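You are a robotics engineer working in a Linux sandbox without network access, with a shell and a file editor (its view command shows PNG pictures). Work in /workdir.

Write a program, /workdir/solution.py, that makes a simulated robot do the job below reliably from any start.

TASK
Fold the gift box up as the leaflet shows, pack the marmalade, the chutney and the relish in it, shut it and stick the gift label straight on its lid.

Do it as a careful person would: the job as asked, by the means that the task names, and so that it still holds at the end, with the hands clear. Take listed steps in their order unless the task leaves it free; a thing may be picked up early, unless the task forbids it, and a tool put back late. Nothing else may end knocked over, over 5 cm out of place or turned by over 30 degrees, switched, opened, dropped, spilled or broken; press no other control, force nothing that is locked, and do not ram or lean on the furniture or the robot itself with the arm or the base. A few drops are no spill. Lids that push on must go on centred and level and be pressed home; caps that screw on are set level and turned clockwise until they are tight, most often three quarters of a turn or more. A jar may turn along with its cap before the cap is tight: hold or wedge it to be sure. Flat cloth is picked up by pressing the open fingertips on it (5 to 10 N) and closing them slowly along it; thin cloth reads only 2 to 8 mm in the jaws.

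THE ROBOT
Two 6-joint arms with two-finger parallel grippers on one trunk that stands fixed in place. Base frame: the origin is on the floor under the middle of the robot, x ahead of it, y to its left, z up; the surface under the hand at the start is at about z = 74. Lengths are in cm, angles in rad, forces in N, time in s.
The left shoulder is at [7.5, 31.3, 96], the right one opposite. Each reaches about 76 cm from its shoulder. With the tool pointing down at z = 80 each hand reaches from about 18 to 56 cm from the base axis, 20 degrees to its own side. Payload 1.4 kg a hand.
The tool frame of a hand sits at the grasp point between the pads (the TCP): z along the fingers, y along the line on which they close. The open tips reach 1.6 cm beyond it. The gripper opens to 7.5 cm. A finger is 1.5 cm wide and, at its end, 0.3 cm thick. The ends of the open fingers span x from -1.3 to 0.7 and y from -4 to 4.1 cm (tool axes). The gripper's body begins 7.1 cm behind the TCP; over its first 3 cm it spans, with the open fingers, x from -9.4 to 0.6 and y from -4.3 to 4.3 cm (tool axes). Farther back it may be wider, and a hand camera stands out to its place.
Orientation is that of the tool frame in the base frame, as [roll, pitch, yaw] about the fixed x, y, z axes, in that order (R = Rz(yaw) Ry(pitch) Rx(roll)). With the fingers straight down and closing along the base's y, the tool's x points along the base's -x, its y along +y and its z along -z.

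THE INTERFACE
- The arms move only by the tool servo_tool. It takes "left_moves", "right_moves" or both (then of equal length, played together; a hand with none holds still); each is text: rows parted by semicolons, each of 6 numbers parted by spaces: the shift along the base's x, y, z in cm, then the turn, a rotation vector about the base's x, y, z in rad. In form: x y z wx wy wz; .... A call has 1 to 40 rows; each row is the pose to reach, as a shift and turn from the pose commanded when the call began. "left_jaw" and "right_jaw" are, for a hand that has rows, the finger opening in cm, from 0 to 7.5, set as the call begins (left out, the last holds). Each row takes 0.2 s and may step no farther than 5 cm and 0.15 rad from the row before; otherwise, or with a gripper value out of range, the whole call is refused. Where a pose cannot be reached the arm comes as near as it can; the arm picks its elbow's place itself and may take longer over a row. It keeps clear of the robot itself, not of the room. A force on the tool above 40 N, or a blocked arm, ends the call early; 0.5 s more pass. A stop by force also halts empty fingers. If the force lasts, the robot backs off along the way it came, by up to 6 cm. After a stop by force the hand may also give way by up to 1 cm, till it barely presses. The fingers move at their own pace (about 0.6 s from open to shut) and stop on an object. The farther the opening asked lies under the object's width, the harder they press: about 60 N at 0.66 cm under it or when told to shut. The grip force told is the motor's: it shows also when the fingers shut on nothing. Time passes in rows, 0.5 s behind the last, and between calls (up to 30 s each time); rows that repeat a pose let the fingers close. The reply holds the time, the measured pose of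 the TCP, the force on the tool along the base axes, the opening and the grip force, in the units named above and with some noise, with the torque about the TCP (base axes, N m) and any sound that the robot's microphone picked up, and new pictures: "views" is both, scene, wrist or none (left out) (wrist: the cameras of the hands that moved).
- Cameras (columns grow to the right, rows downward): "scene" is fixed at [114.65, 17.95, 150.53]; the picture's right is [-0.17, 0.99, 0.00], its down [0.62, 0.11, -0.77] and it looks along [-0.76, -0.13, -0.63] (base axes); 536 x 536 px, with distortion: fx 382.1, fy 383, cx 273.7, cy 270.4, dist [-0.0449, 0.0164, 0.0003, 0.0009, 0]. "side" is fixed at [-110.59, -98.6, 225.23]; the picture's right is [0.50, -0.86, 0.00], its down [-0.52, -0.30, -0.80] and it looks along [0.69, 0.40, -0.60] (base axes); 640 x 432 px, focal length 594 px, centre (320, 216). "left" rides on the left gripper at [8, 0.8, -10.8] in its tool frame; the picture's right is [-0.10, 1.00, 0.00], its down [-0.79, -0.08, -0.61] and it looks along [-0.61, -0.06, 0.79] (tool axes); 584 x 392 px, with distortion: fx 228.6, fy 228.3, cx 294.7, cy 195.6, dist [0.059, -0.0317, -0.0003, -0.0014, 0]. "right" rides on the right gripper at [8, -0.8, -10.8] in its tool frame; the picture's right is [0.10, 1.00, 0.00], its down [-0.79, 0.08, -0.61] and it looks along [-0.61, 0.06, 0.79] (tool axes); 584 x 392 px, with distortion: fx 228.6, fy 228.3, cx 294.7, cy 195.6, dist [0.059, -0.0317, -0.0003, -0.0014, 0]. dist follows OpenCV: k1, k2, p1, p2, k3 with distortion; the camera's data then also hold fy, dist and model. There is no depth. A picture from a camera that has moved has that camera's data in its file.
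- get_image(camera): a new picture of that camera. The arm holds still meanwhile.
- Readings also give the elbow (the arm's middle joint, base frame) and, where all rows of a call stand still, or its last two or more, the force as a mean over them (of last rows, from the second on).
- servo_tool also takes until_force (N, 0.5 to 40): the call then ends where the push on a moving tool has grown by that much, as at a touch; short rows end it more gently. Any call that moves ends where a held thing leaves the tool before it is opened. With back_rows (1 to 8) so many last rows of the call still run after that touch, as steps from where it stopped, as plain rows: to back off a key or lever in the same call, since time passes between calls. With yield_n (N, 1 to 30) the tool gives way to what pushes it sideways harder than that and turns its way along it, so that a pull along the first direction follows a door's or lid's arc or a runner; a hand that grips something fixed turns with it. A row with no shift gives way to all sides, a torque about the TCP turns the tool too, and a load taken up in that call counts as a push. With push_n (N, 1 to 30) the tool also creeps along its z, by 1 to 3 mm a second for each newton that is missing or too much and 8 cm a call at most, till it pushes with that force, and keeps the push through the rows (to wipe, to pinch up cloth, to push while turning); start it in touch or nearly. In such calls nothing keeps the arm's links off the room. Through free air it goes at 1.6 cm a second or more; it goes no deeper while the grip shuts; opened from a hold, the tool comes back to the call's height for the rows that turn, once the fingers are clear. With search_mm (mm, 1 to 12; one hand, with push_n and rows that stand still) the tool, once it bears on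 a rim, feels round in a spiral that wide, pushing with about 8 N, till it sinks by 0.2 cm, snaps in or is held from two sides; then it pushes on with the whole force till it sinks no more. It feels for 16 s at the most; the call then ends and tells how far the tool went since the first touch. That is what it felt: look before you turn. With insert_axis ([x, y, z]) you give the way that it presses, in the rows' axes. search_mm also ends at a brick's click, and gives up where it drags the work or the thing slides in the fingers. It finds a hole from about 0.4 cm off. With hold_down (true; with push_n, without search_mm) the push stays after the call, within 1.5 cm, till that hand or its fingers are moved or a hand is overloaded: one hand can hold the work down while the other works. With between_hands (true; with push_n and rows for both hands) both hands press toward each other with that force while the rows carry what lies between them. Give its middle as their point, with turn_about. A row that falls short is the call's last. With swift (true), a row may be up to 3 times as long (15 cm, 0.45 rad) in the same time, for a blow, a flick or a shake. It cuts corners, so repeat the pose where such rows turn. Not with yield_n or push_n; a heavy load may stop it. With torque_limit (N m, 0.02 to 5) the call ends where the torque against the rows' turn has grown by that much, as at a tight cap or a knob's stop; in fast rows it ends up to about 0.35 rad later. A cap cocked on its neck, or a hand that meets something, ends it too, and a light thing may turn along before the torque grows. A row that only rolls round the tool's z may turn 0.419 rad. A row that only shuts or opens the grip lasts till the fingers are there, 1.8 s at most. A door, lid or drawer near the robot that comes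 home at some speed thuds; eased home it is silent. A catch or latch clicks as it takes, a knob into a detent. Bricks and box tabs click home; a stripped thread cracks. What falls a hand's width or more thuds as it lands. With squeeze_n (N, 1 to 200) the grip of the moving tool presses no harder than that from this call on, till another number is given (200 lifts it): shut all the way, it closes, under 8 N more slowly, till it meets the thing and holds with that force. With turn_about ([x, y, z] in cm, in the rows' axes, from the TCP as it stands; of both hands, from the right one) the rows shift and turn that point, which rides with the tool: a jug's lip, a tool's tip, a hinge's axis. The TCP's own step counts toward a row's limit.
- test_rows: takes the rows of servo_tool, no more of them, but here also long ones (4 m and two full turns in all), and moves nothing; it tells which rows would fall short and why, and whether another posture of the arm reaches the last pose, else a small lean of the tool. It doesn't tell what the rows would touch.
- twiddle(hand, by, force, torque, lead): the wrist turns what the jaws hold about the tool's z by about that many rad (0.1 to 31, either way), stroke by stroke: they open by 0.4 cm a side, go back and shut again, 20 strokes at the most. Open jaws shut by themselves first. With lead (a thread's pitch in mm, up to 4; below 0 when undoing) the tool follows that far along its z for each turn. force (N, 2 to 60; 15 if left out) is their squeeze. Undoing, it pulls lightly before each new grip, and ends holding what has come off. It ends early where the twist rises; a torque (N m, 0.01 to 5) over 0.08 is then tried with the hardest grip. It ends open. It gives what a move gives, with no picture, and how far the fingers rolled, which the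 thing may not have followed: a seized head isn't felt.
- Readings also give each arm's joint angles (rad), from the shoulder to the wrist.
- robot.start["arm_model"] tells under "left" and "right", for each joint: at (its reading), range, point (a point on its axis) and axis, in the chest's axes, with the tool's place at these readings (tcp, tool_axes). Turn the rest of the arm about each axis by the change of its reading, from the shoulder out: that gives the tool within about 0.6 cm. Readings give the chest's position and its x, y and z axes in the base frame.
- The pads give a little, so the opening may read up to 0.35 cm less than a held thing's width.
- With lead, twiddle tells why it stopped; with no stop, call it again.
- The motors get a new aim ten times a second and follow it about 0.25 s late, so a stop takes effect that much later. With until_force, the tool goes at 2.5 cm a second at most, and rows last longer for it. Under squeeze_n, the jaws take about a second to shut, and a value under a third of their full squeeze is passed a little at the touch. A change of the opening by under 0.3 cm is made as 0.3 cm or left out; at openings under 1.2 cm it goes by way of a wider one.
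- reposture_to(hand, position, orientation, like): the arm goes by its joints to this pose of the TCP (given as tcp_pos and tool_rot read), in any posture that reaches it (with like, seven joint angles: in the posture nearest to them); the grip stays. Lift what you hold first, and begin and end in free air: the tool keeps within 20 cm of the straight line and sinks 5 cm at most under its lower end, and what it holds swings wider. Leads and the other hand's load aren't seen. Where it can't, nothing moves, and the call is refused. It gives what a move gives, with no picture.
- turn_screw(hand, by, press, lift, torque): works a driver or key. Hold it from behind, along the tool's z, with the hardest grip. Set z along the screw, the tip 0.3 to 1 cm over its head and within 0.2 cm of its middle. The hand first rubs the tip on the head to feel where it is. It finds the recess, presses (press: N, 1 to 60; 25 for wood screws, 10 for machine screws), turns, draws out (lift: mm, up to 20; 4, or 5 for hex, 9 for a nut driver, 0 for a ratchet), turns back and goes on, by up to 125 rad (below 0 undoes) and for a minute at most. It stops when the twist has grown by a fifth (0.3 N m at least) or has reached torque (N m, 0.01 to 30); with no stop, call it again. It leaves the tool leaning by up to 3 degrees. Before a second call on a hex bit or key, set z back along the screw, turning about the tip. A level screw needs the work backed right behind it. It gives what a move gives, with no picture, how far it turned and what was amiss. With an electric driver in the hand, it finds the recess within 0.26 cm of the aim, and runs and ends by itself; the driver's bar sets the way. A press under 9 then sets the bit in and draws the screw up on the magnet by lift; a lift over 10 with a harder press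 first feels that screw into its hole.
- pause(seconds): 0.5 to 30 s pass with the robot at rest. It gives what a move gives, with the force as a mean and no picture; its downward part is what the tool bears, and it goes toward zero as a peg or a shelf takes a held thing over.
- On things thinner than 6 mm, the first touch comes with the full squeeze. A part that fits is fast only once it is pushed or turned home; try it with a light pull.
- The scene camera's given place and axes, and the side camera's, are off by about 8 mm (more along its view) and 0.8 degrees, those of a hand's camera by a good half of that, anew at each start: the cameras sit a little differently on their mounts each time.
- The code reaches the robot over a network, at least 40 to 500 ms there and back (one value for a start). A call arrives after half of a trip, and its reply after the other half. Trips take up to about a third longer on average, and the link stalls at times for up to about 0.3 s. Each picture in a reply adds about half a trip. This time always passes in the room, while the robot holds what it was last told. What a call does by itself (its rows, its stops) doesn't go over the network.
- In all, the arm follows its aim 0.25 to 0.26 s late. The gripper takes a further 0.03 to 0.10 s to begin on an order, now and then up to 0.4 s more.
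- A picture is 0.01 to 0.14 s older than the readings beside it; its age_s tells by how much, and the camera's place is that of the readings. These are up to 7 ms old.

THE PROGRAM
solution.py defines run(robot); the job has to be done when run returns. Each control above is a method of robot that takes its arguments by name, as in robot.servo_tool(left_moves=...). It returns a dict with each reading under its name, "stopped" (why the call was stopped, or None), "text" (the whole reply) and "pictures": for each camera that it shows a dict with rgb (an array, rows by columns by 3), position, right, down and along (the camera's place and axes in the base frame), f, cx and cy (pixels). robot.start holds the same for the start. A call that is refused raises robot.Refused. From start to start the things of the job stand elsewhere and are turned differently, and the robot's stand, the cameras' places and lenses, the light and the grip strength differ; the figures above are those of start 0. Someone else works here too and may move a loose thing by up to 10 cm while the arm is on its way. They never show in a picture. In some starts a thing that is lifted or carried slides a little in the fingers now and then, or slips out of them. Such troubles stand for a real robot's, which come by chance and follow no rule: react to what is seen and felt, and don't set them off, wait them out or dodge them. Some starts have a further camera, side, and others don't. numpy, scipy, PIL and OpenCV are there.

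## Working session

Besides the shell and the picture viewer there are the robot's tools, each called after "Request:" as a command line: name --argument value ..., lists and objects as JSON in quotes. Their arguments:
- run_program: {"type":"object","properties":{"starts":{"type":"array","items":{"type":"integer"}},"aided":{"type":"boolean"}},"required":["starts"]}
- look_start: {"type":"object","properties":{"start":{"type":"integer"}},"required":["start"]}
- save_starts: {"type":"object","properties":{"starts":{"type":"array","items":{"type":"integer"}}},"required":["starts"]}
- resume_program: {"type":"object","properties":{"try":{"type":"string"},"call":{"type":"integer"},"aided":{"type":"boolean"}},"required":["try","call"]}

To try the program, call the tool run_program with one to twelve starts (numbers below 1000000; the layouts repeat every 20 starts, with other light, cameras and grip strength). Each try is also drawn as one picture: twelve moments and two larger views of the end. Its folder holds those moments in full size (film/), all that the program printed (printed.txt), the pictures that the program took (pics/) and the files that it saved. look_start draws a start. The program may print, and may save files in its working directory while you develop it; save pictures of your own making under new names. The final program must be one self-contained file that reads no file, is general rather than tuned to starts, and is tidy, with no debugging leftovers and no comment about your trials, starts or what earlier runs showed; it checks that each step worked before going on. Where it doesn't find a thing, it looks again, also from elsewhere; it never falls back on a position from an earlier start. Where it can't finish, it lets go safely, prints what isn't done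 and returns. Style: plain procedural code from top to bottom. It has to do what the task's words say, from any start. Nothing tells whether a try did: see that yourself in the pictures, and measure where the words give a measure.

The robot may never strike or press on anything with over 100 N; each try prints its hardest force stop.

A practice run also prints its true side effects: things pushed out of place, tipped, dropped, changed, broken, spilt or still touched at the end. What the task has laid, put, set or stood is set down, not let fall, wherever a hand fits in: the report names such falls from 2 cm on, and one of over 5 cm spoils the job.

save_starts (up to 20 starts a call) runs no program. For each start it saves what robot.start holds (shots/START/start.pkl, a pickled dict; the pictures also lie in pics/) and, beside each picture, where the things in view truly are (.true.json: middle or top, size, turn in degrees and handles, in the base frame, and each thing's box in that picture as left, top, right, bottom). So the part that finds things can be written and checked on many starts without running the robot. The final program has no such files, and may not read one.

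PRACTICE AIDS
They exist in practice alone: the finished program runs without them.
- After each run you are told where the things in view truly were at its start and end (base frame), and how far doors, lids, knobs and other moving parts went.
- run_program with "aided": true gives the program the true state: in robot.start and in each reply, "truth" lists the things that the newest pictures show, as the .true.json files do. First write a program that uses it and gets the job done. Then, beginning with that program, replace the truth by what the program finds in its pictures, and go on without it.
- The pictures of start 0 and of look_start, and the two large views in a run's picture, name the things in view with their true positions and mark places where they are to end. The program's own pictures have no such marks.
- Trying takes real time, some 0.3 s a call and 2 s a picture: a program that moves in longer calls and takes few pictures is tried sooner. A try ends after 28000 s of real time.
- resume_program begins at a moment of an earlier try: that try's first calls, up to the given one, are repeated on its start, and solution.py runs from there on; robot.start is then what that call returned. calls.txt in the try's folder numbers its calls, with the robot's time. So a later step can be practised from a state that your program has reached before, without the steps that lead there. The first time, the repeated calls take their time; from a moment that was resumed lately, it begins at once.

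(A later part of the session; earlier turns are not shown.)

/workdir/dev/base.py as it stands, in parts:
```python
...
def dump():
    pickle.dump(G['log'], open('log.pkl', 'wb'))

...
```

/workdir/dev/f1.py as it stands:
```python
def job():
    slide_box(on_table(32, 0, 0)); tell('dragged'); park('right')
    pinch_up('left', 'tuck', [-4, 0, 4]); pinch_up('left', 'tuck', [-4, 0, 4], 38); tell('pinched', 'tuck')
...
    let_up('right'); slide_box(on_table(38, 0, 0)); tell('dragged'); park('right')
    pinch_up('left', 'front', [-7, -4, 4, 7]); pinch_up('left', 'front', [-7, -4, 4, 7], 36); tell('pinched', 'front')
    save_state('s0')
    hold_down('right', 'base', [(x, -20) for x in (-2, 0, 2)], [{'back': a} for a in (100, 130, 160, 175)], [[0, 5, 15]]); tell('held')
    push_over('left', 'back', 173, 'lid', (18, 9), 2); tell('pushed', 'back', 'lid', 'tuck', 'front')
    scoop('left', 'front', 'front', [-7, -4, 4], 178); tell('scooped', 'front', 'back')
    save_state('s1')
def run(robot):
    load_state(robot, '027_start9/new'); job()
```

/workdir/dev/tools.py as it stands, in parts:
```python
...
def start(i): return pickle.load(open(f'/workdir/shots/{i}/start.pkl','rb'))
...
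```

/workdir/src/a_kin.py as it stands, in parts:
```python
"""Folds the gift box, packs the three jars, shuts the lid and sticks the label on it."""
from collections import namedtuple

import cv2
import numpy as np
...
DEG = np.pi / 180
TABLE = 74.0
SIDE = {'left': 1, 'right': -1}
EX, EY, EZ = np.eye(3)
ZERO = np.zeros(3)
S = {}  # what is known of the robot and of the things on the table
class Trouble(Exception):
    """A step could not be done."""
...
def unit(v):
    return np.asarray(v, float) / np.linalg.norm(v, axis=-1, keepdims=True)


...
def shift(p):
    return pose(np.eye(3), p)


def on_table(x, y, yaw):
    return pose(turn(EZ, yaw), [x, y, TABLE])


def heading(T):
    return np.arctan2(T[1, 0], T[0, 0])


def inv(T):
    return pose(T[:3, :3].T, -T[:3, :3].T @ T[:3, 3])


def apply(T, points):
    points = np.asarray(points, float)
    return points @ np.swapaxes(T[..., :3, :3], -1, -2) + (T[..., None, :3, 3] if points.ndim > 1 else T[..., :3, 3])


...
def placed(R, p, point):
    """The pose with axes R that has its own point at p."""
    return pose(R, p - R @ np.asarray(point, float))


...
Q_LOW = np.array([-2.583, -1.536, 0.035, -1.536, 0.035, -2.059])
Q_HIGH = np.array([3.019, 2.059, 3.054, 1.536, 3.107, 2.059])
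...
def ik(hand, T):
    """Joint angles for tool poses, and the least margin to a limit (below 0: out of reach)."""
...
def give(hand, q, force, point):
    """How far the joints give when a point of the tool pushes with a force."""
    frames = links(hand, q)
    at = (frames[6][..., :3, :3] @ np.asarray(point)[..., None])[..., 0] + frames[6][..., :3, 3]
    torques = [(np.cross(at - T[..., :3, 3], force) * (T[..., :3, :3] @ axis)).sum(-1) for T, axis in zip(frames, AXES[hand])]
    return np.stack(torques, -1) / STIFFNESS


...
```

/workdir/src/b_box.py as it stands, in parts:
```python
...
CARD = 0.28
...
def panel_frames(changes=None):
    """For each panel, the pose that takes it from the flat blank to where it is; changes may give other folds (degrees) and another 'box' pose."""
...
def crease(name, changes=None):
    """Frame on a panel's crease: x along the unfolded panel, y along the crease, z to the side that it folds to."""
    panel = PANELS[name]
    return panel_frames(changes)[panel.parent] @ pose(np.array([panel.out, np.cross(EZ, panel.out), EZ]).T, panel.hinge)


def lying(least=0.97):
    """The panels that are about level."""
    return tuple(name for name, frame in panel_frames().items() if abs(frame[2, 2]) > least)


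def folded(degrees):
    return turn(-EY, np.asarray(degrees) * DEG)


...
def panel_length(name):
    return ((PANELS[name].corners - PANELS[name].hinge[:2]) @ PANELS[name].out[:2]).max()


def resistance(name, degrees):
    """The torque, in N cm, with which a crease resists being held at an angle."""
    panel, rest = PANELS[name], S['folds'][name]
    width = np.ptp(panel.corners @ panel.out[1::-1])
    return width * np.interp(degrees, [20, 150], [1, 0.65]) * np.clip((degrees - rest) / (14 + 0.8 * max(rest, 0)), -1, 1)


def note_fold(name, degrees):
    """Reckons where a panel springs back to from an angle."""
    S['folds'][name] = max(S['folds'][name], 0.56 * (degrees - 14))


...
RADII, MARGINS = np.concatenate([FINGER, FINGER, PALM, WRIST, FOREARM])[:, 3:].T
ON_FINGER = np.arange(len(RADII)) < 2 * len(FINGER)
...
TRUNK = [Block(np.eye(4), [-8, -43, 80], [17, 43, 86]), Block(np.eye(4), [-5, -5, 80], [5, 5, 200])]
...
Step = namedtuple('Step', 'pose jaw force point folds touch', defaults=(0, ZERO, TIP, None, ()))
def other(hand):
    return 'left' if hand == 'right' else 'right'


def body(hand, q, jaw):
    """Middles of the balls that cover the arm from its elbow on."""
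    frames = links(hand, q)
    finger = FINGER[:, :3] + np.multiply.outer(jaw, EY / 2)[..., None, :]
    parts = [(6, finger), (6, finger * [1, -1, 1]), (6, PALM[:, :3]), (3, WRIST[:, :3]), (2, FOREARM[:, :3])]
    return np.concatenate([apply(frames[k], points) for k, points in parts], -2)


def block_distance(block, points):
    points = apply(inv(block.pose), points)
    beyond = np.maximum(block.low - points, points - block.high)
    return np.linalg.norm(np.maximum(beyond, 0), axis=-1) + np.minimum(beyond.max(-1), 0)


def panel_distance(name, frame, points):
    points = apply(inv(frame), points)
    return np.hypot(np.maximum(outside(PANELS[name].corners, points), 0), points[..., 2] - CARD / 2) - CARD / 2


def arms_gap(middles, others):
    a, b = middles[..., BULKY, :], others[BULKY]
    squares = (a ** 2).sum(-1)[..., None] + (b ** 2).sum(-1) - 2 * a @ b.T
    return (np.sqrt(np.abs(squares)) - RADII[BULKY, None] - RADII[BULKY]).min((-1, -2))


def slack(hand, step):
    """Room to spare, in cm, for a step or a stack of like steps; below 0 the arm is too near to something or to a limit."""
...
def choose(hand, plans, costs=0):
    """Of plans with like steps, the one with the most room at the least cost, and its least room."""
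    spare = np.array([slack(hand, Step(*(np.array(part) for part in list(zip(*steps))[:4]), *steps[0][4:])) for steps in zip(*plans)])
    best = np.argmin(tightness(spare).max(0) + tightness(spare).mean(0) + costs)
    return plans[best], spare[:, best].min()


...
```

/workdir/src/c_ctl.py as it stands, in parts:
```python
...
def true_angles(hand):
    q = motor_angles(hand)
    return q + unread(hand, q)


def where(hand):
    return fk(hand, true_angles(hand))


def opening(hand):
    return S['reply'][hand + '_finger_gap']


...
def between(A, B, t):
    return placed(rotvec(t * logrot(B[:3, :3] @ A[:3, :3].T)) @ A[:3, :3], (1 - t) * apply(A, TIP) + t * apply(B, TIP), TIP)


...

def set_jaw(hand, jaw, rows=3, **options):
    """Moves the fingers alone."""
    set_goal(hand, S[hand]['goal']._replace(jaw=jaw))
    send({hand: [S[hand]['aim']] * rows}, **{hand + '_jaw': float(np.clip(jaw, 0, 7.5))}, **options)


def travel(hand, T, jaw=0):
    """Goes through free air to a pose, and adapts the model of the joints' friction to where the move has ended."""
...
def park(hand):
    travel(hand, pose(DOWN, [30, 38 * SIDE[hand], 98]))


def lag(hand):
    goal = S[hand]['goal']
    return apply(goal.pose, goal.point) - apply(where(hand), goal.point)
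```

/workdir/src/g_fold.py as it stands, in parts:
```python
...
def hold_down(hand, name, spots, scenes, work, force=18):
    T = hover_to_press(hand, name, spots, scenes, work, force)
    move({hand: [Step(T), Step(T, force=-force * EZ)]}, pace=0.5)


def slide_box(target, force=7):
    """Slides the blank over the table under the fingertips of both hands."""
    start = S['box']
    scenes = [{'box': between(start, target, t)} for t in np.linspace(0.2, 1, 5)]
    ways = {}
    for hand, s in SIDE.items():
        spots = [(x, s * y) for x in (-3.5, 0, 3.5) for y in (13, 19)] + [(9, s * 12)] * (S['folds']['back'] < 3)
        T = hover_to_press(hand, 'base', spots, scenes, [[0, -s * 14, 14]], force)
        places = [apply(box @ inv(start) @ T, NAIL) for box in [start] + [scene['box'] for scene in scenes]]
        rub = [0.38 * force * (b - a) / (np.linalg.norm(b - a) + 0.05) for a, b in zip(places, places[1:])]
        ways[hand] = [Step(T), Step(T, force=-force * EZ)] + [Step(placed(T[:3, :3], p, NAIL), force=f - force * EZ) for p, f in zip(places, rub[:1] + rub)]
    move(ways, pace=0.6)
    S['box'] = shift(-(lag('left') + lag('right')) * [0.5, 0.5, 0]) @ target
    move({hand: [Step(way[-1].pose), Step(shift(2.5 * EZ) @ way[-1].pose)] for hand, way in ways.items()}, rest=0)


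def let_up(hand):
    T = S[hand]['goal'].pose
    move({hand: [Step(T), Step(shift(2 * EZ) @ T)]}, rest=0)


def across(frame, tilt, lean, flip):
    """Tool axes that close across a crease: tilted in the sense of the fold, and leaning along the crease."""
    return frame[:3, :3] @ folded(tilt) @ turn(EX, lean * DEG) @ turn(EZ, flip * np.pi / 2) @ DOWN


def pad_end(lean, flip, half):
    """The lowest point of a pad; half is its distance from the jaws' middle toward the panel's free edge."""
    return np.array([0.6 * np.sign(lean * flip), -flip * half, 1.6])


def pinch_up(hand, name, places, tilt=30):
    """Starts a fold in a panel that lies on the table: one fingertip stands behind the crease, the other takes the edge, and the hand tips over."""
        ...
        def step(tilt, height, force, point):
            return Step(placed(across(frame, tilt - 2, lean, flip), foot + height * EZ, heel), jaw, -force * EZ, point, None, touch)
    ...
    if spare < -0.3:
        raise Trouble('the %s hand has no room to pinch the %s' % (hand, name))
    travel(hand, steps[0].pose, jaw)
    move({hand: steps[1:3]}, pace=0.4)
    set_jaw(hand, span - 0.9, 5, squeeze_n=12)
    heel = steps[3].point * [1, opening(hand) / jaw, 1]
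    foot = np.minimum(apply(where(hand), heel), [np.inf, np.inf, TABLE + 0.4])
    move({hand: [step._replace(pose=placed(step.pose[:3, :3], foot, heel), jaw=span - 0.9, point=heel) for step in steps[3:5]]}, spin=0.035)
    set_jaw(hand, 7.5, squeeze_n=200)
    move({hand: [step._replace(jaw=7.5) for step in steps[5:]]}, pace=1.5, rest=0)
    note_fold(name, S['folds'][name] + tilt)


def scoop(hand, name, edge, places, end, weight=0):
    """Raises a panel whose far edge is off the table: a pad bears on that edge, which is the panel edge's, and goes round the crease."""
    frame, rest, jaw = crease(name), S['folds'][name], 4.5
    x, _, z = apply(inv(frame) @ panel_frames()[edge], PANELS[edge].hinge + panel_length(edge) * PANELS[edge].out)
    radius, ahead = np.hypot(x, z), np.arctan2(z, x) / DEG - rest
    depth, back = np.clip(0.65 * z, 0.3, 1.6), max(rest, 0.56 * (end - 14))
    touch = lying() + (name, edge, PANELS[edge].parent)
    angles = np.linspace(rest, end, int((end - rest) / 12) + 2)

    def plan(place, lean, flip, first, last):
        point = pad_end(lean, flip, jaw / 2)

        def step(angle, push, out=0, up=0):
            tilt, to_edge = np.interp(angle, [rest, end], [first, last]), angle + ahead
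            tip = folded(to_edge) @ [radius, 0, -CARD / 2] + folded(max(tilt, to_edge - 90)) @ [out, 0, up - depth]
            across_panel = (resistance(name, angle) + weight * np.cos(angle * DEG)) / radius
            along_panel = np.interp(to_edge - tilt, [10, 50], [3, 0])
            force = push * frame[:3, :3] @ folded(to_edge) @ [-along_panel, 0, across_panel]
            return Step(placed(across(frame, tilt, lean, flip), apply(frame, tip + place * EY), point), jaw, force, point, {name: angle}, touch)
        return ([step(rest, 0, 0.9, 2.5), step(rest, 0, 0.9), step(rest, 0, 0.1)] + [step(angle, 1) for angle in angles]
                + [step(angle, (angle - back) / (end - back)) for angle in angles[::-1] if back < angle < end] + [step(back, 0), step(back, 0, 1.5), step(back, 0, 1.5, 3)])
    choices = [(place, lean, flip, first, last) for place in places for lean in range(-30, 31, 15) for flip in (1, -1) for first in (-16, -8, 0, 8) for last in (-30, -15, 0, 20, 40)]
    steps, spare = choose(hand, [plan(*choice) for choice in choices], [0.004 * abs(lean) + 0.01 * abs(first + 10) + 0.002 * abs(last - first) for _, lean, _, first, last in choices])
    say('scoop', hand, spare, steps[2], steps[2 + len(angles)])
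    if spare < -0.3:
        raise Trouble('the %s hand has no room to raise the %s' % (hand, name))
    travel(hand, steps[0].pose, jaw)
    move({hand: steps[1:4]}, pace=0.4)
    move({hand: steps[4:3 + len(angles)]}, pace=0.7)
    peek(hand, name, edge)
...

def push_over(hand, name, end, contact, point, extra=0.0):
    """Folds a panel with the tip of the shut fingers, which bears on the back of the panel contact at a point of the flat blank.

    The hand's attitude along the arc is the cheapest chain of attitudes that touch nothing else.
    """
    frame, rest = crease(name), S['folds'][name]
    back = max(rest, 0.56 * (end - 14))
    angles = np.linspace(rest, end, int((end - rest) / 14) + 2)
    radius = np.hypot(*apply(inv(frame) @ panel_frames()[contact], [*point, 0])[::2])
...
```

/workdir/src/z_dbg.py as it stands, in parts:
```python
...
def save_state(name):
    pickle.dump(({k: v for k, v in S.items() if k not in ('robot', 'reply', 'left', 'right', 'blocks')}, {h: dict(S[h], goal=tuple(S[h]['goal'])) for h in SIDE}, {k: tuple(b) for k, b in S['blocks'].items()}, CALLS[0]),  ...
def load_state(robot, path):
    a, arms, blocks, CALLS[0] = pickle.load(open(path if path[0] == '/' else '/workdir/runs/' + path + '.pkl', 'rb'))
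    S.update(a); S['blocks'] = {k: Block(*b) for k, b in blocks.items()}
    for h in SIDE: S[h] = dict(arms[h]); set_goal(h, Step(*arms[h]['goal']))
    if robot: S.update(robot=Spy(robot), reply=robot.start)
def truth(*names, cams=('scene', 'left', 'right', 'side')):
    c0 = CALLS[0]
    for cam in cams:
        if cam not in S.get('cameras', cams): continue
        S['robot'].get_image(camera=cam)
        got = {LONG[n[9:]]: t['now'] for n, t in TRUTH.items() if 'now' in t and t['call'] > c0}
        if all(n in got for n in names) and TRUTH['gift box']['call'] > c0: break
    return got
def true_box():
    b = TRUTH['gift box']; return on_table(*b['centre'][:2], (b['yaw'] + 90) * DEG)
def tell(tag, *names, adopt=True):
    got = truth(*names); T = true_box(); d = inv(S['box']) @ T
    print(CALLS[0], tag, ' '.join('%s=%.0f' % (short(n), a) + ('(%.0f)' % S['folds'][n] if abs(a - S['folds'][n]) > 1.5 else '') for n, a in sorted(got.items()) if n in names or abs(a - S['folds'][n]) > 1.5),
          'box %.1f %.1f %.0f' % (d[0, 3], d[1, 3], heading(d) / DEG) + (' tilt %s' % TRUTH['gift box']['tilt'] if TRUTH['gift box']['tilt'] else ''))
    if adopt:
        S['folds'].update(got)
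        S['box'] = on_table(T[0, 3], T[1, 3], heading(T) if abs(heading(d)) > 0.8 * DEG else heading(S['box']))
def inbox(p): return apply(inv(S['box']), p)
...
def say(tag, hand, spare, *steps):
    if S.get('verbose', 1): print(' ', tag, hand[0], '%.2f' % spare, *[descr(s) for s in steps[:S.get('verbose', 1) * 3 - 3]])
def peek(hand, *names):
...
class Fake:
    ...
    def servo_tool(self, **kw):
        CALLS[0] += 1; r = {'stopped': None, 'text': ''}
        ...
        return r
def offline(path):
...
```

```bash
cd /workdir && cat > dev/f2.py <<'EOF'
_move = move
def move(ways, **kw):
    if not S.get('fine'): return _move(ways, **kw)
    (h, steps), = ways.items()
    if steps[0].folds is None: return _move(ways, **kw)
    for st in steps:
        a = S[h]['goal']
        for t in ([1] if S['fine'] < 4 else [.25, .5, 1]):
            _move({h: [st._replace(pose=between(a.pose, st.pose, t), force=a.force + t * (st.force - a.force))]}, **kw)
            g = truth('tuck', 'lid', 'back')
            print(inbox(apply(where(h), st.point)), S['box'][:3, :3].T @ lag(h), S['box'][:3, :3].T @ S[h]['goal'].force, [g.get(n) for n in ('back', 'lid', 'tuck')])
        S['fine'] += 1
        if S['fine'] > 5: raise Trouble()
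def run(robot):
    load_state(robot, '032_start9/s0'); S['fine'] = 1
    try: scoop('left', 'back', 'tuck', [0, 4], 110, 6)
    except Trouble: pass
EOF
./mk2 dev/f2.py
```

```text
(no output)
```

Request:
resume_program --try "runs/032_start9" --call 44 --aided true

```text
start 9: the program ran to its end; ended at 161 s after 20 calls; force stops 0; side effects: jam box is still touched; jam box flap is still touched; picture: runs/034_start9/film.png
truly, at the start (base frame, cm): gift box middle [35.3, 2.1, 74.1], turned -79.0 degrees; marmalade middle [43.5, 27.5, 76.7], turned 24.0 degrees; gift box inside top [35.7, 2.2, 74.3], turned -79.0 degrees; chutney middle [39.0, 34.4, 76.7], turned 33.0 degrees; relish middle [34.5, 41.2, 76.7], turned 42.0 degrees; gift label middle [41.8, -32.0, 81.5], turned -110.0 degrees; gift box front wall middle [26.6, 0.3, 74.1], turned to 0.0 degrees (shut 90.0, open 0.0); gift box right front ear middle [29.1, -11.4, 74.1], turned to -0.0 degrees (shut 90.0, open 0.0); gift box right outer wall middle [37.9, -10.8, 74.1], turned to -0.0 degrees (shut 90.0, open 0.0); gift box left front ear middle [24.3, 12.1, 74.1], turned to -0.0 degrees (shut 90.0, open 0.0); gift box right wall top middle [38.6, -14.3, 74.1], turned to 0.0 degrees (shut 90.0, open 0.0); gift box left inner wall middle [31.3, 21.9, 74.1], turned to 0.0 degrees (shut 90.0, open 0.0); gift box left outer wall middle [32.7, 14.9, 74.1], turned to -0.0 degrees (shut 90.0, open 0.0); gift box back wall middle [44.0, 3.8, 74.1], turned to -0.0 degrees (shut 90.0, open 0.0); gift box left wall top middle [32.0, 18.4, 74.1], turned to 0.0 degrees (shut 90.0, open 0.0); gift box right inner wall middle [39.3, -17.7, 74.1], turned to 0.0 degrees (shut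 90.0, open 0.0)
truly, at the end (base frame, cm): gift box middle [32.6, 2.4, 74.1], turned -76.0 degrees; marmalade middle [43.5, 27.5, 76.7], turned 24.0 degrees; gift box inside top [33.0, 2.5, 74.3], turned -76.0 degrees; chutney middle [39.0, 34.4, 76.7], turned 33.0 degrees; relish middle [34.5, 41.2, 76.7], turned 42.0 degrees; gift label middle [41.8, -32.0, 81.5], turned -110.0 degrees; gift box right outer wall middle [35.7, -10.3, 74.2], turned to 0.0 degrees (shut 90.0, open 0.0); gift box tuck flap middle [56.1, 8.2, 81.4], turned to 31.9 degrees (shut 90.0, open 0.0); gift box right front ear middle [27.0, -11.3, 74.2], turned to 0.0 degrees (shut 90.0, open 0.0); gift box right wall top middle [36.6, -13.8, 74.2], turned to -0.0 degrees (shut 90.0, open 0.0); gift box front wall middle [24.0, 0.3, 74.2], turned to 0.0 degrees (shut 90.0, open 0.0); gift box lid middle [49.3, 6.5, 77.2], turned to 9.9 degrees (shut 90.0, open 0.0); gift box left lid wing middle [46.7, 17.3, 77.2], turned to 0.1 degrees (shut 90.0, open 0.0); gift box right back ear middle [43.9, -7.2, 74.7], turned to 0.0 degrees (shut 90.0, open 0.0); gift box right inner wall middle [37.4, -17.2, 74.2], turned to -0.0 degrees (shut 90.0, open 0.0); gift box back wall middle [41.2, 4.5, 74.7], turned to 10.2 degrees (shut 90.0, open 0.0)
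truly, parts that move: gift box front wall turns from 90 (shut) to 0 (open) degrees: 0 at the start, 0 to 0 on the way, 0 at the end; gift box right front ear turns from 90 (shut) to 0 (open) degrees: -0 at the start, -0 to -0 on the way, 0 at the end; gift box right outer wall turns from 90 (shut) to 0 (open) degrees: -0 at the start, -0 to -0 on the way, 0 at the end; gift box left front ear turns from 90 (shut) to 0 (open) degrees: -0 at the start, -0 to -0 on the way, 0 at the end; gift box right wall top turns from 90 (shut) to 0 (open) degrees: 0 at the start, 0 to 0 on the way, -0 at the end; gift box left inner wall turns from 90 (shut) to 0 (open) degrees: 0 at the start, 0 to 0 on the way, -0 at the end; gift box left outer wall turns from 90 (shut) to 0 (open) degrees: -0 at the start, -0 to -0 on the way, 0 at the end; gift box back wall turns from 90 (shut) to 0 (open) degrees: -0 at the start, -0 to 10.2 on the way, 10.2 at the end
  scoop l 1.18
[29.17  3.98  0.72] [ 0.27  0.02 -0.01] [0. 0. 0.] [0.0, -0.0, 18.7]
[28.93  3.88  0.9 ] [-0.29  0.12 -0.19] [0. 0. 0.] [0.0, -0.0, 15.8]
[28.53  3.9   0.85] [ 0.01  0.1  -0.14] [-3.01 -0.   -0.  ] [0.0, -0.0, 16.7]
[28.25  3.94  1.95] [ 0.1   0.06 -0.15] [-2.93  0.    0.04] [-0.0, 0.7, 24.9]
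[27.97  3.96  2.8 ] [0.19 0.04 0.07] [-2.85 -0.    0.08] [0.7, 2.2, 27.2]
[27.49  4.15  4.77] [ 0.27 -0.15  0.27] [-2.7  -0.    0.17] [3.4, 4.6, 29.2]
[27.1   4.09  6.05] [ 0.26 -0.09  0.02] [-2.53 -0.    0.17] [5.6, 6.2, 29.3]
[26.64  4.21  6.92] [ 0.32 -0.21  0.18] [-2.36  0.    0.17] [6.8, 7.2, 31.5]
[25.81  4.29  8.91] [ 0.36 -0.29  0.24] [-2.02  0.    0.16] [10.2, 9.9, 31.9]
```

```bash
cd /workdir && python3 - <<'EOF'
s=open('src/z_dbg.py').read()
s=s.replace('''    b = TRUTH['gift box']; return on_table(*b['centre'][:2], (b['yaw'] + 90) * DEG)''','''    b = TRUTH['gift box']; yaw = (b['yaw'] + 90) * DEG
    d = [(np.arctan2(t['axis'][1], t['axis'][0]) - yaw + np.pi / 4) % (np.pi / 2) - np.pi / 4 for n, t in TRUTH.items() if 'wall' in n and t['call'] == b['call']]
    return on_table(*b['centre'][:2], yaw + np.mean(d + [0]))''')
s=s.replace("S['box'] = on_table(T[0, 3], T[1, 3], heading(T) if abs(heading(d)) > 0.8 * DEG else heading(S['box']))","S['box'] = T")
open('src/z_dbg.py','w').write(s)
s=open('src/g_fold.py').read()
s=s.replace("S['folds'][name], 4.5","S['folds'][name], 6.0").replace("for first in (-16, -8, 0, 8) for last in (-30, -15, 0, 20, 40)","for first in (-16, -8, -1) for last in (-30, -15, 0, 15)").replace("np.clip(0.65 * z, 0.3, 1.6)","np.clip(z - 0.55, 0.3, 1.6)")
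s=s.replace('''    S['box'] = shift(-(lag('left') + lag('right')) * [0.5, 0.5, 0]) @ target
''','''    for _ in range(2):
        move({hand: [S[hand]['goal']._replace(force=S[hand]['goal'].force + lag(hand) * [1.3, 1.3, 0])] for hand in SIDE})
    S['box'] = target
''')
s=s.replace("    set_jaw(hand, 7.5, squeeze_n=200)\n    move({hand: [step._replace(jaw=7.5)","    print('  gaps %.2f %.2f foot %.2f' % (2 * abs(heel[1]), opening(hand), apply(inv(frame), foot)[0]))\n    set_jaw(hand, 7.5, squeeze_n=200)\n    move({hand: [step._replace(jaw=7.5)")
open('src/g_fold.py','w').write(s)
s=open('dev/f1.py').read()
s=s.replace("def job():\n","def job():\n    tell('start')\n").replace("on_table(32, 0, 0)","on_table(32, -1, 0)").replace("on_table(38, 0, 0)","on_table(38, -2, 0)").replace("7]); pinch_up","7]); tell('pinched', 'front'); pinch_up")
open('dev/f1.py','w').write(s)
EOF
./mk2 dev/f1.py
```

```text
(no output)
```

Request:
resume_program --try "runs/027_start9" --call 19 --aided true

```text
start 9: the program crashed; ended at 158 s after 27 calls; force stops 0; side effects: jam box is still touched; picture: runs/035_start9/film.png
truly, at the start (base frame, cm): gift box middle [35.3, 2.1, 74.1], turned -79.0 degrees; marmalade middle [43.5, 27.5, 76.7], turned 24.0 degrees; gift box inside top [35.7, 2.2, 74.3], turned -79.0 degrees; chutney middle [39.0, 34.4, 76.7], turned 33.0 degrees; relish middle [34.5, 41.2, 76.7], turned 42.0 degrees; gift label middle [41.8, -32.0, 81.5], turned -110.0 degrees; gift box front wall middle [26.6, 0.3, 74.1], turned to 0.0 degrees (shut 90.0, open 0.0); gift box right front ear middle [29.1, -11.4, 74.1], turned to -0.0 degrees (shut 90.0, open 0.0); gift box right outer wall middle [37.9, -10.8, 74.1], turned to -0.0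 degrees (shut 90.0, open 0.0); gift box left front ear middle [24.3, 12.1, 74.1], turned to -0.0 degrees (shut 90.0, open 0.0); gift box right wall top middle [38.6, -14.3, 74.1], turned to 0.0 degrees (shut 90.0, open 0.0); gift box left inner wall middle [31.3, 21.9, 74.1], turned to 0.0 degrees (shut 90.0, open 0.0); gift box left outer wall middle [32.7, 14.9, 74.1], turned to -0.0 degrees (shut 90.0, open 0.0); gift box back wall middle [44.0, 3.8, 74.1], turned to -0.0 degrees (shut 90.0, open 0.0); gift box left wall top middle [32.0, 18.4, 74.1], turned to 0.0 degrees (shut 90.0, open 0.0); gift box right inner wall middle [39.3, -17.7, 74.1], turned to 0.0 degrees (shut 90.0, open 0.0)
truly, at the end (base frame, cm): gift box middle [32.0, -1.0, 74.1], turned -88.0 degrees; marmalade middle [43.5, 27.5, 76.7], turned 24.0 degrees; gift box inside top [32.4, -1.0, 74.3], turned -88.0 degrees; chutney middle [39.0, 34.4, 76.7], turned 33.0 degrees; relish middle [34.5, 41.2, 76.7], turned 42.0 degrees; gift label middle [41.8, -32.0, 81.5], turned -110.0 degrees; gift box right front ear middle [23.7, -13.3, 74.2], turned to 0.0 degrees (shut 90.0, open 0.0); gift box right outer wall middle [32.5, -14.1, 74.2], turned to 0.0 degrees (shut 90.0, open 0.0); gift box tuck flap middle [57.8, -0.1, 75.2], turned to 21.7 degrees (shut 90.0, open 0.0); gift box right wall top middle [32.6, -17.7, 74.2], turned to -0.1 degrees (shut 90.0, open 0.0); gift box front wall middle [23.2, -1.4, 74.2], turned to 0.0 degrees (shut 90.0, open 0.0); gift box lid middle [49.7, -0.4, 74.1], turned to -0.0 degrees (shut 90.0, open 0.0); gift box left lid wing middle [49.3, 10.7, 74.2], turned to 0.1 degrees (shut 90.0, open 0.0); gift box right inner wall middle [32.8, -21.2, 74.2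], turned to 0.1 degrees (shut 90.0, open 0.0); gift box right back ear middle [41.2, -12.7, 74.2], turned to 0.0 degrees (shut 90.0, open 0.0); gift box back wall middle [40.9, -0.7, 74.2], turned to -0.0 degrees (shut 90.0, open 0.0)
truly, parts that move: gift box front wall turns from 90 (shut) to 0 (open) degrees: 0 at the start, 0 to 0 on the way, 0 at the end; gift box right front ear turns from 90 (shut) to 0 (open) degrees: -0 at the start, -0 to -0 on the way, 0 at the end; gift box right outer wall turns from 90 (shut) to 0 (open) degrees: -0 at the start, -0 to -0 on the way, 0 at the end; gift box left front ear turns from 90 (shut) to 0 (open) degrees: -0 at the start, -0 to -0 on the way, 0 at the end; gift box right wall top turns from 90 (shut) to 0 (open) degrees: 0 at the start, -0.1 to 0 on the way, -0.1 at the end; gift box left inner wall turns from 90 (shut) to 0 (open) degrees: 0 at the start, 0 to 0.1 on the way, 0.1 at the end; gift box left outer wall turns from 90 (shut) to 0 (open) degrees: -0 at the start, -0 to -0 on the way, 0 at the end; gift box back wall turns from 90 (shut) to 0 (open) degrees: -0 at the start, -0 to -0 on the way, -0 at the end
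20 start  box 0.1 0.8 1
  hold l 0.67
  hold r 0.78
27 dragged  box 0.3 0.0 2
  pinch l 0.24
  gaps 6.60 5.44 foot -1.04
  pinch l 0.24
  gaps 6.10 5.36 foot -0.85
43 pinched tuck=22(18) box -0.3 -0.1 0
  hold r 0.66
46 held  box 0.0 0.1 0
  scoop l -3.89
Traceback (most recent call last):
  File "solution.py", line 732, in run
    load_state(robot, '027_start9/new'); job()
                                         ~~~^^
  File "solution.py", line 723, in job
    scoop('left', 'back', 'tuck', [0, 4], 110, 6); tell('scooped', 'back', 'lid', 'tuck')
    ~~~~~^^^^^^^^^^^^^^^^^^^^^^^^^^^^^^^^^^^^^^^^
  File "solution.py", line 609, in scoop
    raise Trouble('the %s hand has no room to raise the %s' % (hand, name))
<run_path>.Trouble: the left hand has no room to raise the back
```

```bash
cd /workdir && python3 - <<'EOF'
s=open('src/z_dbg.py').read()
s=s.replace("T = true_box(); d =","T = S.setdefault('gauge', S['box'] @ inv(true_box())) @ true_box(); d =")
s+='''
def keep(name, *cams):
    """Saves pictures with the state, for working on the vision offline."""
    pics = {}
    for c in cams or SIDE:
        p = S['robot'].get_image(camera=c)['pictures'][c]; pics[c] = (dict(p), where(c) @ S[c]['mount'] if c in SIDE else None)
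    pickle.dump(dict(pics=pics, box=S['box'], folds=dict(S['folds']), bodies={h: body(h, true_angles(h), opening(h)) for h in SIDE}), open('k_%s.pkl' % name, 'wb'))
'''
open('src/z_dbg.py','w').write(s)
s=open('dev/f1.py').read()
s=s.replace("on_table(32, -1, 0)","on_table(30, 0, 5 * DEG)").replace("[0, 4], 110","[0, 4, 5.5], 110")
open('dev/f1.py','w').write(s)
EOF
./mk2 dev/f1.py
```

```text
(no output)
```

Request:
resume_program --try "runs/027_start9" --call 19 --aided true

```text
start 9: the program crashed; ended at 283 s after 69 calls; force stops 0; side effects: jam box right inner is still touched; picture: runs/036_start9/film.png
truly, at the start (base frame, cm): gift box middle [35.3, 2.1, 74.1], turned -79.0 degrees; marmalade middle [43.5, 27.5, 76.7], turned 24.0 degrees; gift box inside top [35.7, 2.2, 74.3], turned -79.0 degrees; chutney middle [39.0, 34.4, 76.7], turned 33.0 degrees; relish middle [34.5, 41.2, 76.7], turned 42.0 degrees; gift label middle [41.8, -32.0, 81.5], turned -110.0 degrees; gift box front wall middle [26.6, 0.3, 74.1], turned to 0.0 degrees (shut 90.0, open 0.0); gift box right front ear middle [29.1, -11.4, 74.1], turned to -0.0 degrees (shut 90.0, open 0.0); gift box right outer wall middle [37.9, -10.8, 74.1], turned to -0.0 degrees (shut 90.0, open 0.0); gift box left front ear middle [24.3, 12.1, 74.1], turned to -0.0 degrees (shut 90.0, open 0.0); gift box right wall top middle [38.6, -14.3, 74.1], turned to 0.0 degrees (shut 90.0, open 0.0); gift box left inner wall middle [31.3, 21.9, 74.1], turned to 0.0 degrees (shut 90.0, open 0.0); gift box left outer wall middle [32.7, 14.9, 74.1], turned to -0.0 degrees (shut 90.0, open 0.0); gift box back wall middle [44.0, 3.8, 74.1], turned to -0.0 degrees (shut 90.0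, open 0.0); gift box left wall top middle [32.0, 18.4, 74.1], turned to 0.0 degrees (shut 90.0, open 0.0); gift box right inner wall middle [39.3, -17.7, 74.1], turned to 0.0 degrees (shut 90.0, open 0.0)
truly, at the end (base frame, cm): gift box middle [37.7, -0.8, 74.2], turned -87.0 degrees; marmalade middle [44.3, 28.0, 76.7], turned 27.0 degrees; gift box inside top [38.1, -0.8, 74.3], turned -87.0 degrees; chutney middle [39.5, 34.6, 76.7], turned 36.0 degrees; relish middle [34.7, 41.3, 76.7], turned 45.0 degrees; gift label middle [41.8, -32.0, 81.5], turned -110.0 degrees; gift box right inner wall middle [38.8, -21.0, 74.1], turned to 0.1 degrees (shut 90.0, open 0.0); gift box right wall top middle [38.6, -17.5, 74.1], turned to -0.1 degrees (shut 90.0, open 0.0); gift box left front ear middle [28.4, 10.7, 75.0], turned to 0.0 degrees (shut 90.0, open 0.0); gift box right outer wall middle [38.5, -13.9, 74.2], turned to -0.1 degrees (shut 90.0, open 0.0); gift box front wall middle [29.0, -1.3, 75.0], turned to 16.0 degrees (shut 90.0, open 0.0); gift box right back ear middle [47.1, -12.3, 74.3], turned to 0.0 degrees (shut 90.0, open 0.0); gift box left outer wall middle [37.0, 12.3, 74.2], turned to 0.3 degrees (shut 90.0, open 0.0); gift box right front ear middle [29.8, -13.3, 75.0], turned to 0.1 degrees (shut 90.0, open 0.0); label feeder middle [45.6, -33.4, 77.7], turned -110.0 degrees; gift box left wall top middle [36.8, 15.8, 74.2], turned to -0.1 degrees (shut 90.0, open 0.0)
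truly, parts that move: gift box front wall turns from 90 (shut) to 0 (open) degrees: 0 at the start, 0 to 42.4 on the way, 16 at the end; gift box right front ear turns from 90 (shut) to 0 (open) degrees: -0 at the start, -0 to 0.1 on the way, 0.1 at the end; gift box right outer wall turns from 90 (shut) to 0 (open) degrees: -0 at the start, -0.1 to 0.2 on the way, -0.1 at the end; gift box left front ear turns from 90 (shut) to 0 (open) degrees: -0 at the start, -0 to -0 on the way, 0 at the end; gift box right wall top turns from 90 (shut) to 0 (open) degrees: 0 at the start, -0.1 to 0 on the way, -0.1 at the end; gift box left inner wall turns from 90 (shut) to 0 (open) degrees: 0 at the start, 0 to 0.1 on the way, 0 at the end; gift box left outer wall turns from 90 (shut) to 0 (open) degrees: -0 at the start, -0 to 0.3 on the way, 0.3 at the end; gift box back wall turns from 90 (shut) to 0 (open) degrees: -0 at the start, -0 to 2.6 on the way, 2.2 at the end
20 start  box 0.0 0.0 0
  hold l 0.62
  hold r 0.78
27 dragged  box 1.4 -0.2 2
  pinch l 0.59
  gaps 6.56 4.84 foot -0.96
  pinch l 0.60
  gaps 6.28 5.48 foot -0.70
43 pinched tuck=20 box -0.2 0.0 1
  hold r 0.66
46 held  box -0.1 0.1 -0
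  scoop l 1.00
55 top lag 0.4 back=3(-0) box -0.3 0.1 1
60 scooped back=3(54) lid=0 box -0.3 0.1 1
  hold l 0.79
  hold r 0.82
69 dragged  box -0.5 0.5 1 tilt 2
  pinch l 0.48
  gaps 7.06 6.46 foot -0.11
78 pinched front=9 box 0.0 0.0 -0 tilt 2
  pinch l 0.48
  gaps 7.16 6.12 foot -0.31
85 pinched front=16 box 0.2 -0.1 0 tilt 2
STATE s0 85
  hold r 0.72
88 held  box 0.0 0.0 0
  push l -0.85
Traceback (most recent call last):
  File "solution.py", line 739, in run
    load_state(robot, '027_start9/new'); job()
                                         ~~~^^
  File "solution.py", line 735, in job
    push_over('left', 'back', 173, 'lid', (18, 9), 2); tell('pushed', 'back', 'lid', 'tuck', 'front')
    ~~~~~~~~~^^^^^^^^^^^^^^^^^^^^^^^^^^^^^^^^^^^^^^^^
  File "solution.py", line 649, in push_over
    raise Trouble('the %s hand has no room to fold the %s' % (hand, name))
<run_path>.Trouble: the left hand has no room to fold the back
```

```bash
cd /workdir && python3 - <<'EOF'
s=open('src/g_fold.py').read()
a=s.index('def scoop'); b=s.index('def push_over')
s=s[:a]+'''def take_up(hand, name, places, carry):
    """Raises a panel whose edge is off the table with the closing fingers till they hold it upright, and carries it through a list of folds."""
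    frame, rest, length = crease(name), S['folds'][name], panel_length(name)
    depth = np.clip(length * np.sin(rest * DEG) - 0.55, 0.3, 1.8)
    touch = lying() + (name,)
    angles = np.linspace(rest, 90, 7)
    upright = panel_frames({name: 90})[name]

    def plan(place, lean, flip, first):
        def step(angle, push, out=0, up=0):
            tilt, jaw = np.interp(angle, [rest, 60, 90], [first, first, 0]), min(6, 1.3 * length * np.cos(angle * DEG) + 1.2)
            point = pad_end(lean, flip, jaw / 2)
            tip = folded(angle) @ [length, place, -CARD / 2] + folded(tilt) @ [out, 0, up - np.interp(angle, [55, 85], [depth, 2.4])]
            force = push * frame[:3, :3] @ folded(angle) @ [-np.interp(angle - tilt, [25, 65], [5, 0]), 0, resistance(name, angle) / length]
            return Step(placed(across(frame, tilt, lean, flip), apply(frame, tip), point), jaw, force, point, {name: angle}, touch)
        grip = step(90, 0, -0.75 + 1.2).pose

        def carried(folds, jaw=0, back=0):
            frames = panel_frames(folds)
            T = frames[name] @ inv(upright) @ grip @ shift([0, 0, -back])
            return Step(T, jaw, carrying_force(folds, T[:3, 3]) * (jaw == 0), ZERO, folds, touch)
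        return ([step(rest, 0, 0.9, 2.5), step(rest, 0, 0.9), step(rest, 0, 0.1)] + [step(angle, 1) for angle in angles]
                + [carried(folds) for folds in [{name: 90}] + carry] + [carried(carry[-1], 3.5), carried(carry[-1], 3.5, 3.5)])
    choices = [(place, lean, flip, first) for place in places for lean in range(-33, 34, 11) for flip in (1, -1) for first in (-15, -8, -1)]
    steps, spare = choose(hand, [plan(*choice) for choice in choices], [0.004 * abs(lean) + 0.01 * abs(first + 10) for _, lean, _, first in choices])
    say('take', hand, spare, steps[2], steps[-3])
    if spare < -0.3:
        raise Trouble('the %s hand has no room to raise the %s' % (hand, name))
    travel(hand, steps[0].pose, steps[0].jaw)
    play(hand, steps[1:11], pace=0.4)
    set_jaw(hand, 0); print('  grip', opening(hand)); peek(hand, name)
    play(hand, steps[11:])


def carrying_force(folds, point):
    """The push at a point that holds the first of the folds against its crease, with a little pull away from the crease."""
    name = next(iter(folds))
    frame = crease(name, folds)
    arm = apply(inv(frame), point) * [1, 0, 1]
    return frame[:3, :3] @ (np.cross(-EY, arm) * resistance(name, folds[name]) / (arm @ arm) + 1.0 * unit(arm))


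'''+s[b:]
open('src/g_fold.py','w').write(s)
s=open('src/c_ctl.py').read()
s=s.replace('''def set_jaw(''','''def play(hand, steps, **options):
    """Takes a hand through steps, with a call for each opening of the jaws."""
    for _, part in groupby(steps, lambda step: step.jaw):
        move({hand: list(part)}, **options)


def set_jaw(''')
open('src/c_ctl.py','w').write(s)
s=open('src/a_kin.py').read()
s=s.replace("from collections import namedtuple\n","from collections import namedtuple\nfrom itertools import groupby\n")
open('src/a_kin.py','w').write(s)
EOF
cat > dev/f1.py <<'EOF'
def job():
    tell('start')
    slide_box(on_table(30, 0, 5 * DEG)); tell('dragged'); park('right')
    pinch_up('left', 'tuck', [-4, 0, 4]); pinch_up('left', 'tuck', [-4, 0, 4], 38); tell('pinched', 'tuck')
    hold_down('right', 'base', [(x, -8.5) for x in (-4, -2, 0)], [{'back': a} for a in (60, 110)], [[20, 5, 10], [5, 5, 30]]); tell('held')
    save_state('s0')
    take_up('left', 'tuck', [0, 3, 5.5], [{'back': a, 'tuck': np.interp(a, [0, 50, 110], [90, 45, 30])} for a in (10, 20, 35, 50, 65, 80, 95, 110, 90, 70, 52)]); note_fold('back', 110); note_fold('tuck', 90); tell('scooped', 'back', 'lid', 'tuck')
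    let_up('right'); slide_box(on_table(38, -3, 0)); tell('dragged'); park('right')
    pinch_up('left', 'front', [-7, -4, 4, 7]); tell('pinched', 'front'); pinch_up('left', 'front', [-7, -4, 4, 7], 36); tell('pinched', 'front')
    hold_down('right', 'base', [(x, -20) for x in (-2, 0, 2)], [{'back': a} for a in (100, 130, 160, 175)], [[0, 5, 15]]); tell('held')
    save_state('s1')
    push_over('left', 'back', 173, 'lid', (18, 9), 2); tell('pushed', 'back', 'lid', 'tuck', 'front')
    take_up('left', 'front', [-4, 4, 7], [{'front': a} for a in (115, 90, 70)]); note_fold('front', 115); tell('scooped', 'front', 'back')
    push_over('left', 'front', 178, 'front', (-10.8, 7), 2); tell('pushed', 'front')
    save_state('s2')
def run(robot):
    load_state(robot, '027_start9/new')
    try: job()
    except Trouble as e: print(e)
EOF
./off dev/f1.py 027_start9/new
```

```text
  hold l 0.62 (-3.5 18.9 0.5 z-2-4-8 x-7-4+4)
  hold r 0.78 (0.0 -18.9 0.5 z+1+2-9 x-9-1-1)
  pinch l 0.59 (25.9 3.5 0.6 z-0-4-8 x+0-8+4)
  gaps 6.50 4.87 foot -3.94
  pinch l 0.58 (25.9 3.4 0.5 z-0-3-9 x+0-9+3)
  gaps 6.50 4.80 foot -3.99
  hold r 0.37 (-4.0 -8.4 0.5 z+1+5-8 x-4+7+4)
  take l 1.01 (25.7 5.0 0.9 z-0-5-8 x-0+8-5) (16.0 5.0 17.6 z+1-5-7 x+1+8-5)
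  grip 0
  hold l 0.79 (3.5 18.9 0.5 z-0-3-9 x-9+1+0)
  hold r 0.70 (-3.4 -18.9 0.5 z+2+3-8 x-5-7-4)
  pinch l 0.48 (-8.7 4.0 0.3 z+0+0-9 x+0+9+0)
  gaps 6.50 5.55 foot 1.77
  pinch l 0.48 (-8.7 7.0 0.3 z+0+0-9 x+0+9+0)
  gaps 6.50 5.47 foot 1.82
  hold r 0.53 (-1.9 -19.9 0.5 z+3+4-7 x+4+6+5)
  push l -0.37 (13.5 8.8 9.6 z-1-9-2 x-7-0+5) (0.1 8.8 11.1 z-1-7-5 x-9+1+1) (-6.6 8.8 2.1 z-1-7-5 x-9+1+1)
  take l -2.87 (-8.8 3.5 1.7 z+2-5-7 x+1+8-5) (-7.1 3.5 4.3 z+3-5-7 x+2+8-5)
TROUBLE the left hand has no room to raise the front
```

```bash
cd /workdir && cat >> src/z_dbg.py <<'EOF'
def why(hand, step):
    q, m = ik(hand, step.pose); a = body(hand, q, step.jaw); q2 = q + give(hand, q, step.force, step.point); b = body(hand, q2, step.jaw)
    o = {'limit%s' % q.round(1): (20 * (min(m, (q2 - Q_LOW).min(), (Q_HIGH - q2).min()) - .05), 0), 'arms': (min(arms_gap(a, S[other(hand)]['body'][0]) - 1.5, arms_gap(b, S[other(hand)]['body'][1]) - 2.5), 0)}
    def put(k, g): o[k] = (g.min(), g.argmin())
    put('table', a[:, 2] - TABLE + .6 * ON_FINGER - RADII - MARGINS)
    for k, bl in S['blocks'].items(): put(k, block_distance(bl, a) - RADII - MARGINS)
    for k, f in panel_frames(step.folds).items(): put(k, panel_distance(k, f, a) + 9 * (k in step.touch) * ON_FINGER - RADII - MARGINS)
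    put('trunk', np.min([block_distance(bl, p) for bl in TRUNK for p in (a, b)], 0) - RADII - .8)
    k = min(o, key=lambda k: o[k][0]); return '%s#%d %.2f' % (k, o[k][1], o[k][0])
_choose = choose
def choose(hand, plans, costs=0):
    steps, spare = _choose(hand, plans, costs)
    if spare < 0.1:
        i = np.argmin([slack(hand, st) for st in steps]); print('  tight: step', i, 'of', len(steps), why(hand, steps[i]))
    return steps, spare
EOF
sed -i "s/for a in (115, 90, 70)\]); note_fold('front', 115)/for a in (100, 80)]); note_fold('front', 100)/" dev/f1.py; ./off dev/f1.py 027_start9/new | tail -3
```

```text
  take l -0.11 (-8.8 -4.0 1.0 z+1+0-9 x+0+9+0) (-6.3 -4.0 4.1 z+2+0-9 x+0+9+0)
  grip 0
  push l -0.34 (-9.4 7.0 3.4 z+5+0-8 x-0+9+0) (-4.0 7.0 4.9 z+5+0-8 x-0+9+0) (-0.4 7.0 0.6 z+5+0-8 x-0+9+0)
```

Request:
resume_program --try "runs/027_start9" --call 19 --aided true

```text
start 9: the program ran to its end; ended at 253 s after 58 calls; force stops 0; side effects: jam box is still touched; picture: runs/037_start9/film.png
truly, at the start (base frame, cm): gift box middle [35.3, 2.1, 74.1], turned -79.0 degrees; marmalade middle [43.5, 27.5, 76.7], turned 24.0 degrees; gift box inside top [35.7, 2.2, 74.3], turned -79.0 degrees; chutney middle [39.0, 34.4, 76.7], turned 33.0 degrees; relish middle [34.5, 41.2, 76.7], turned 42.0 degrees; gift label middle [41.8, -32.0, 81.5], turned -110.0 degrees; gift box front wall middle [26.6, 0.3, 74.1], turned to 0.0 degrees (shut 90.0, open 0.0); gift box right front ear middle [29.1, -11.4, 74.1], turned to -0.0 degrees (shut 90.0, open 0.0); gift box right outer wall middle [37.9, -10.8, 74.1], turned to -0.0 degrees (shut 90.0, open 0.0); gift box left front ear middle [24.3, 12.1, 74.1], turned to -0.0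 degrees (shut 90.0, open 0.0); gift box right wall top middle [38.6, -14.3, 74.1], turned to 0.0 degrees (shut 90.0, open 0.0); gift box left inner wall middle [31.3, 21.9, 74.1], turned to 0.0 degrees (shut 90.0, open 0.0); gift box left outer wall middle [32.7, 14.9, 74.1], turned to -0.0 degrees (shut 90.0, open 0.0); gift box back wall middle [44.0, 3.8, 74.1], turned to -0.0 degrees (shut 90.0, open 0.0); gift box left wall top middle [32.0, 18.4, 74.1], turned to 0.0 degrees (shut 90.0, open 0.0); gift box right inner wall middle [39.3, -17.7, 74.1], turned to 0.0 degrees (shut 90.0, open 0.0)
truly, at the end (base frame, cm): gift box middle [37.0, -1.5, 74.1], turned -85.0 degrees; marmalade middle [43.5, 27.5, 76.7], turned 24.0 degrees; gift box inside top [37.4, -1.4, 74.3], turned -85.0 degrees; chutney middle [39.0, 34.4, 76.7], turned 33.0 degrees; relish middle [34.5, 41.2, 76.7], turned 42.0 degrees; gift label middle [41.8, -32.0, 81.5], turned -110.0 degrees; gift box front wall middle [28.2, -2.3, 74.6], turned to 7.3 degrees (shut 90.0, open 0.0); gift box left front ear middle [27.2, 9.7, 74.5], turned to 0.0 degrees (shut 90.0, open 0.0); gift box left outer wall middle [35.8, 11.6, 74.2], turned to 0.1 degrees (shut 90.0, open 0.0); gift box left wall top middle [35.4, 15.2, 74.2], turned to -0.0 degrees (shut 90.0, open 0.0); gift box right front ear middle [29.5, -14.2, 74.6], turned to 1.2 degrees (shut 90.0, open 0.0); gift box back wall middle [45.2, -0.7, 76.2], turned to 38.0 degrees (shut 90.0, open 0.0); gift box left back ear middle [43.9, 11.3, 76.1], turned to 0.0 degrees (shut 90.0, open 0.0); gift box left inner wall middle [35.1, 18.7, 74.2], turned to 0.0 degrees (shut 90.0, open 0.0); gift box right outer wall middle [38.3, -14.5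, 74.2], turned to 0.1 degrees (shut 90.0, open 0.0); gift box right wall top middle [38.6, -18.1, 74.2], turned to -0.1 degrees (shut 90.0, open 0.0)
truly, parts that move: gift box front wall turns from 90 (shut) to 0 (open) degrees: 0 at the start, 0 to 7.3 on the way, 7.3 at the end; gift box right front ear turns from 90 (shut) to 0 (open) degrees: -0 at the start, -0 to 1.2 on the way, 1.2 at the end; gift box right outer wall turns from 90 (shut) to 0 (open) degrees: -0 at the start, -0 to 1.1 on the way, 0.1 at the end; gift box left front ear turns from 90 (shut) to 0 (open) degrees: -0 at the start, -0 to -0 on the way, 0 at the end; gift box right wall top turns from 90 (shut) to 0 (open) degrees: 0 at the start, -0.1 to 0 on the way, -0.1 at the end; gift box left inner wall turns from 90 (shut) to 0 (open) degrees: 0 at the start, 0 to 0.1 on the way, 0 at the end; gift box left outer wall turns from 90 (shut) to 0 (open) degrees: -0 at the start, -0 to 0.1 on the way, 0.1 at the end; gift box back wall turns from 90 (shut) to 0 (open) degrees: -0 at the start, -0 to 46.5 on the way, 38 at the end
20 start  box 0.0 0.0 0
  hold l 0.62
  hold r 0.78
27 dragged  box 1.3 -0.2 2
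  pinch l 0.59
  gaps 6.84 5.12 foot -1.10
  pinch l 0.60
  gaps 6.56 5.48 foot -0.99
43 pinched tuck=19 box -0.3 0.0 1
  hold r 0.66
46 held  box 0.0 0.0 -0
STATE s0 46
  take l 1.01
  grip 0.2
56 top lag 0.9 tuck=90(19) box -0.1 0.1 0
60 scooped back=41(54) lid=1 tuck=48(43) box -0.2 0.1 0
  hold l 0.74
  hold r 0.65
69 dragged  box -1.0 0.7 4
  pinch l 0.48
  gaps 7.12 5.58 foot -0.37
!! 76 left hand out of reach, approached as far as the arm can: row 1 (row 1: the arm can't take that pose from this posture; short by 0.0 cm and 0.07 rad)
a move ended early: out of reach
```

```bash
cd /workdir && cat > dev/f2.py <<'EOF'
def run(robot):
    print(robot.start['text'][:900])
    r = robot.servo_tool(left_moves='0 0 0 0 0 0', views='both'); print(r['text'][:700])
EOF
./mk2 dev/f2.py
```

```text
(no output)
```

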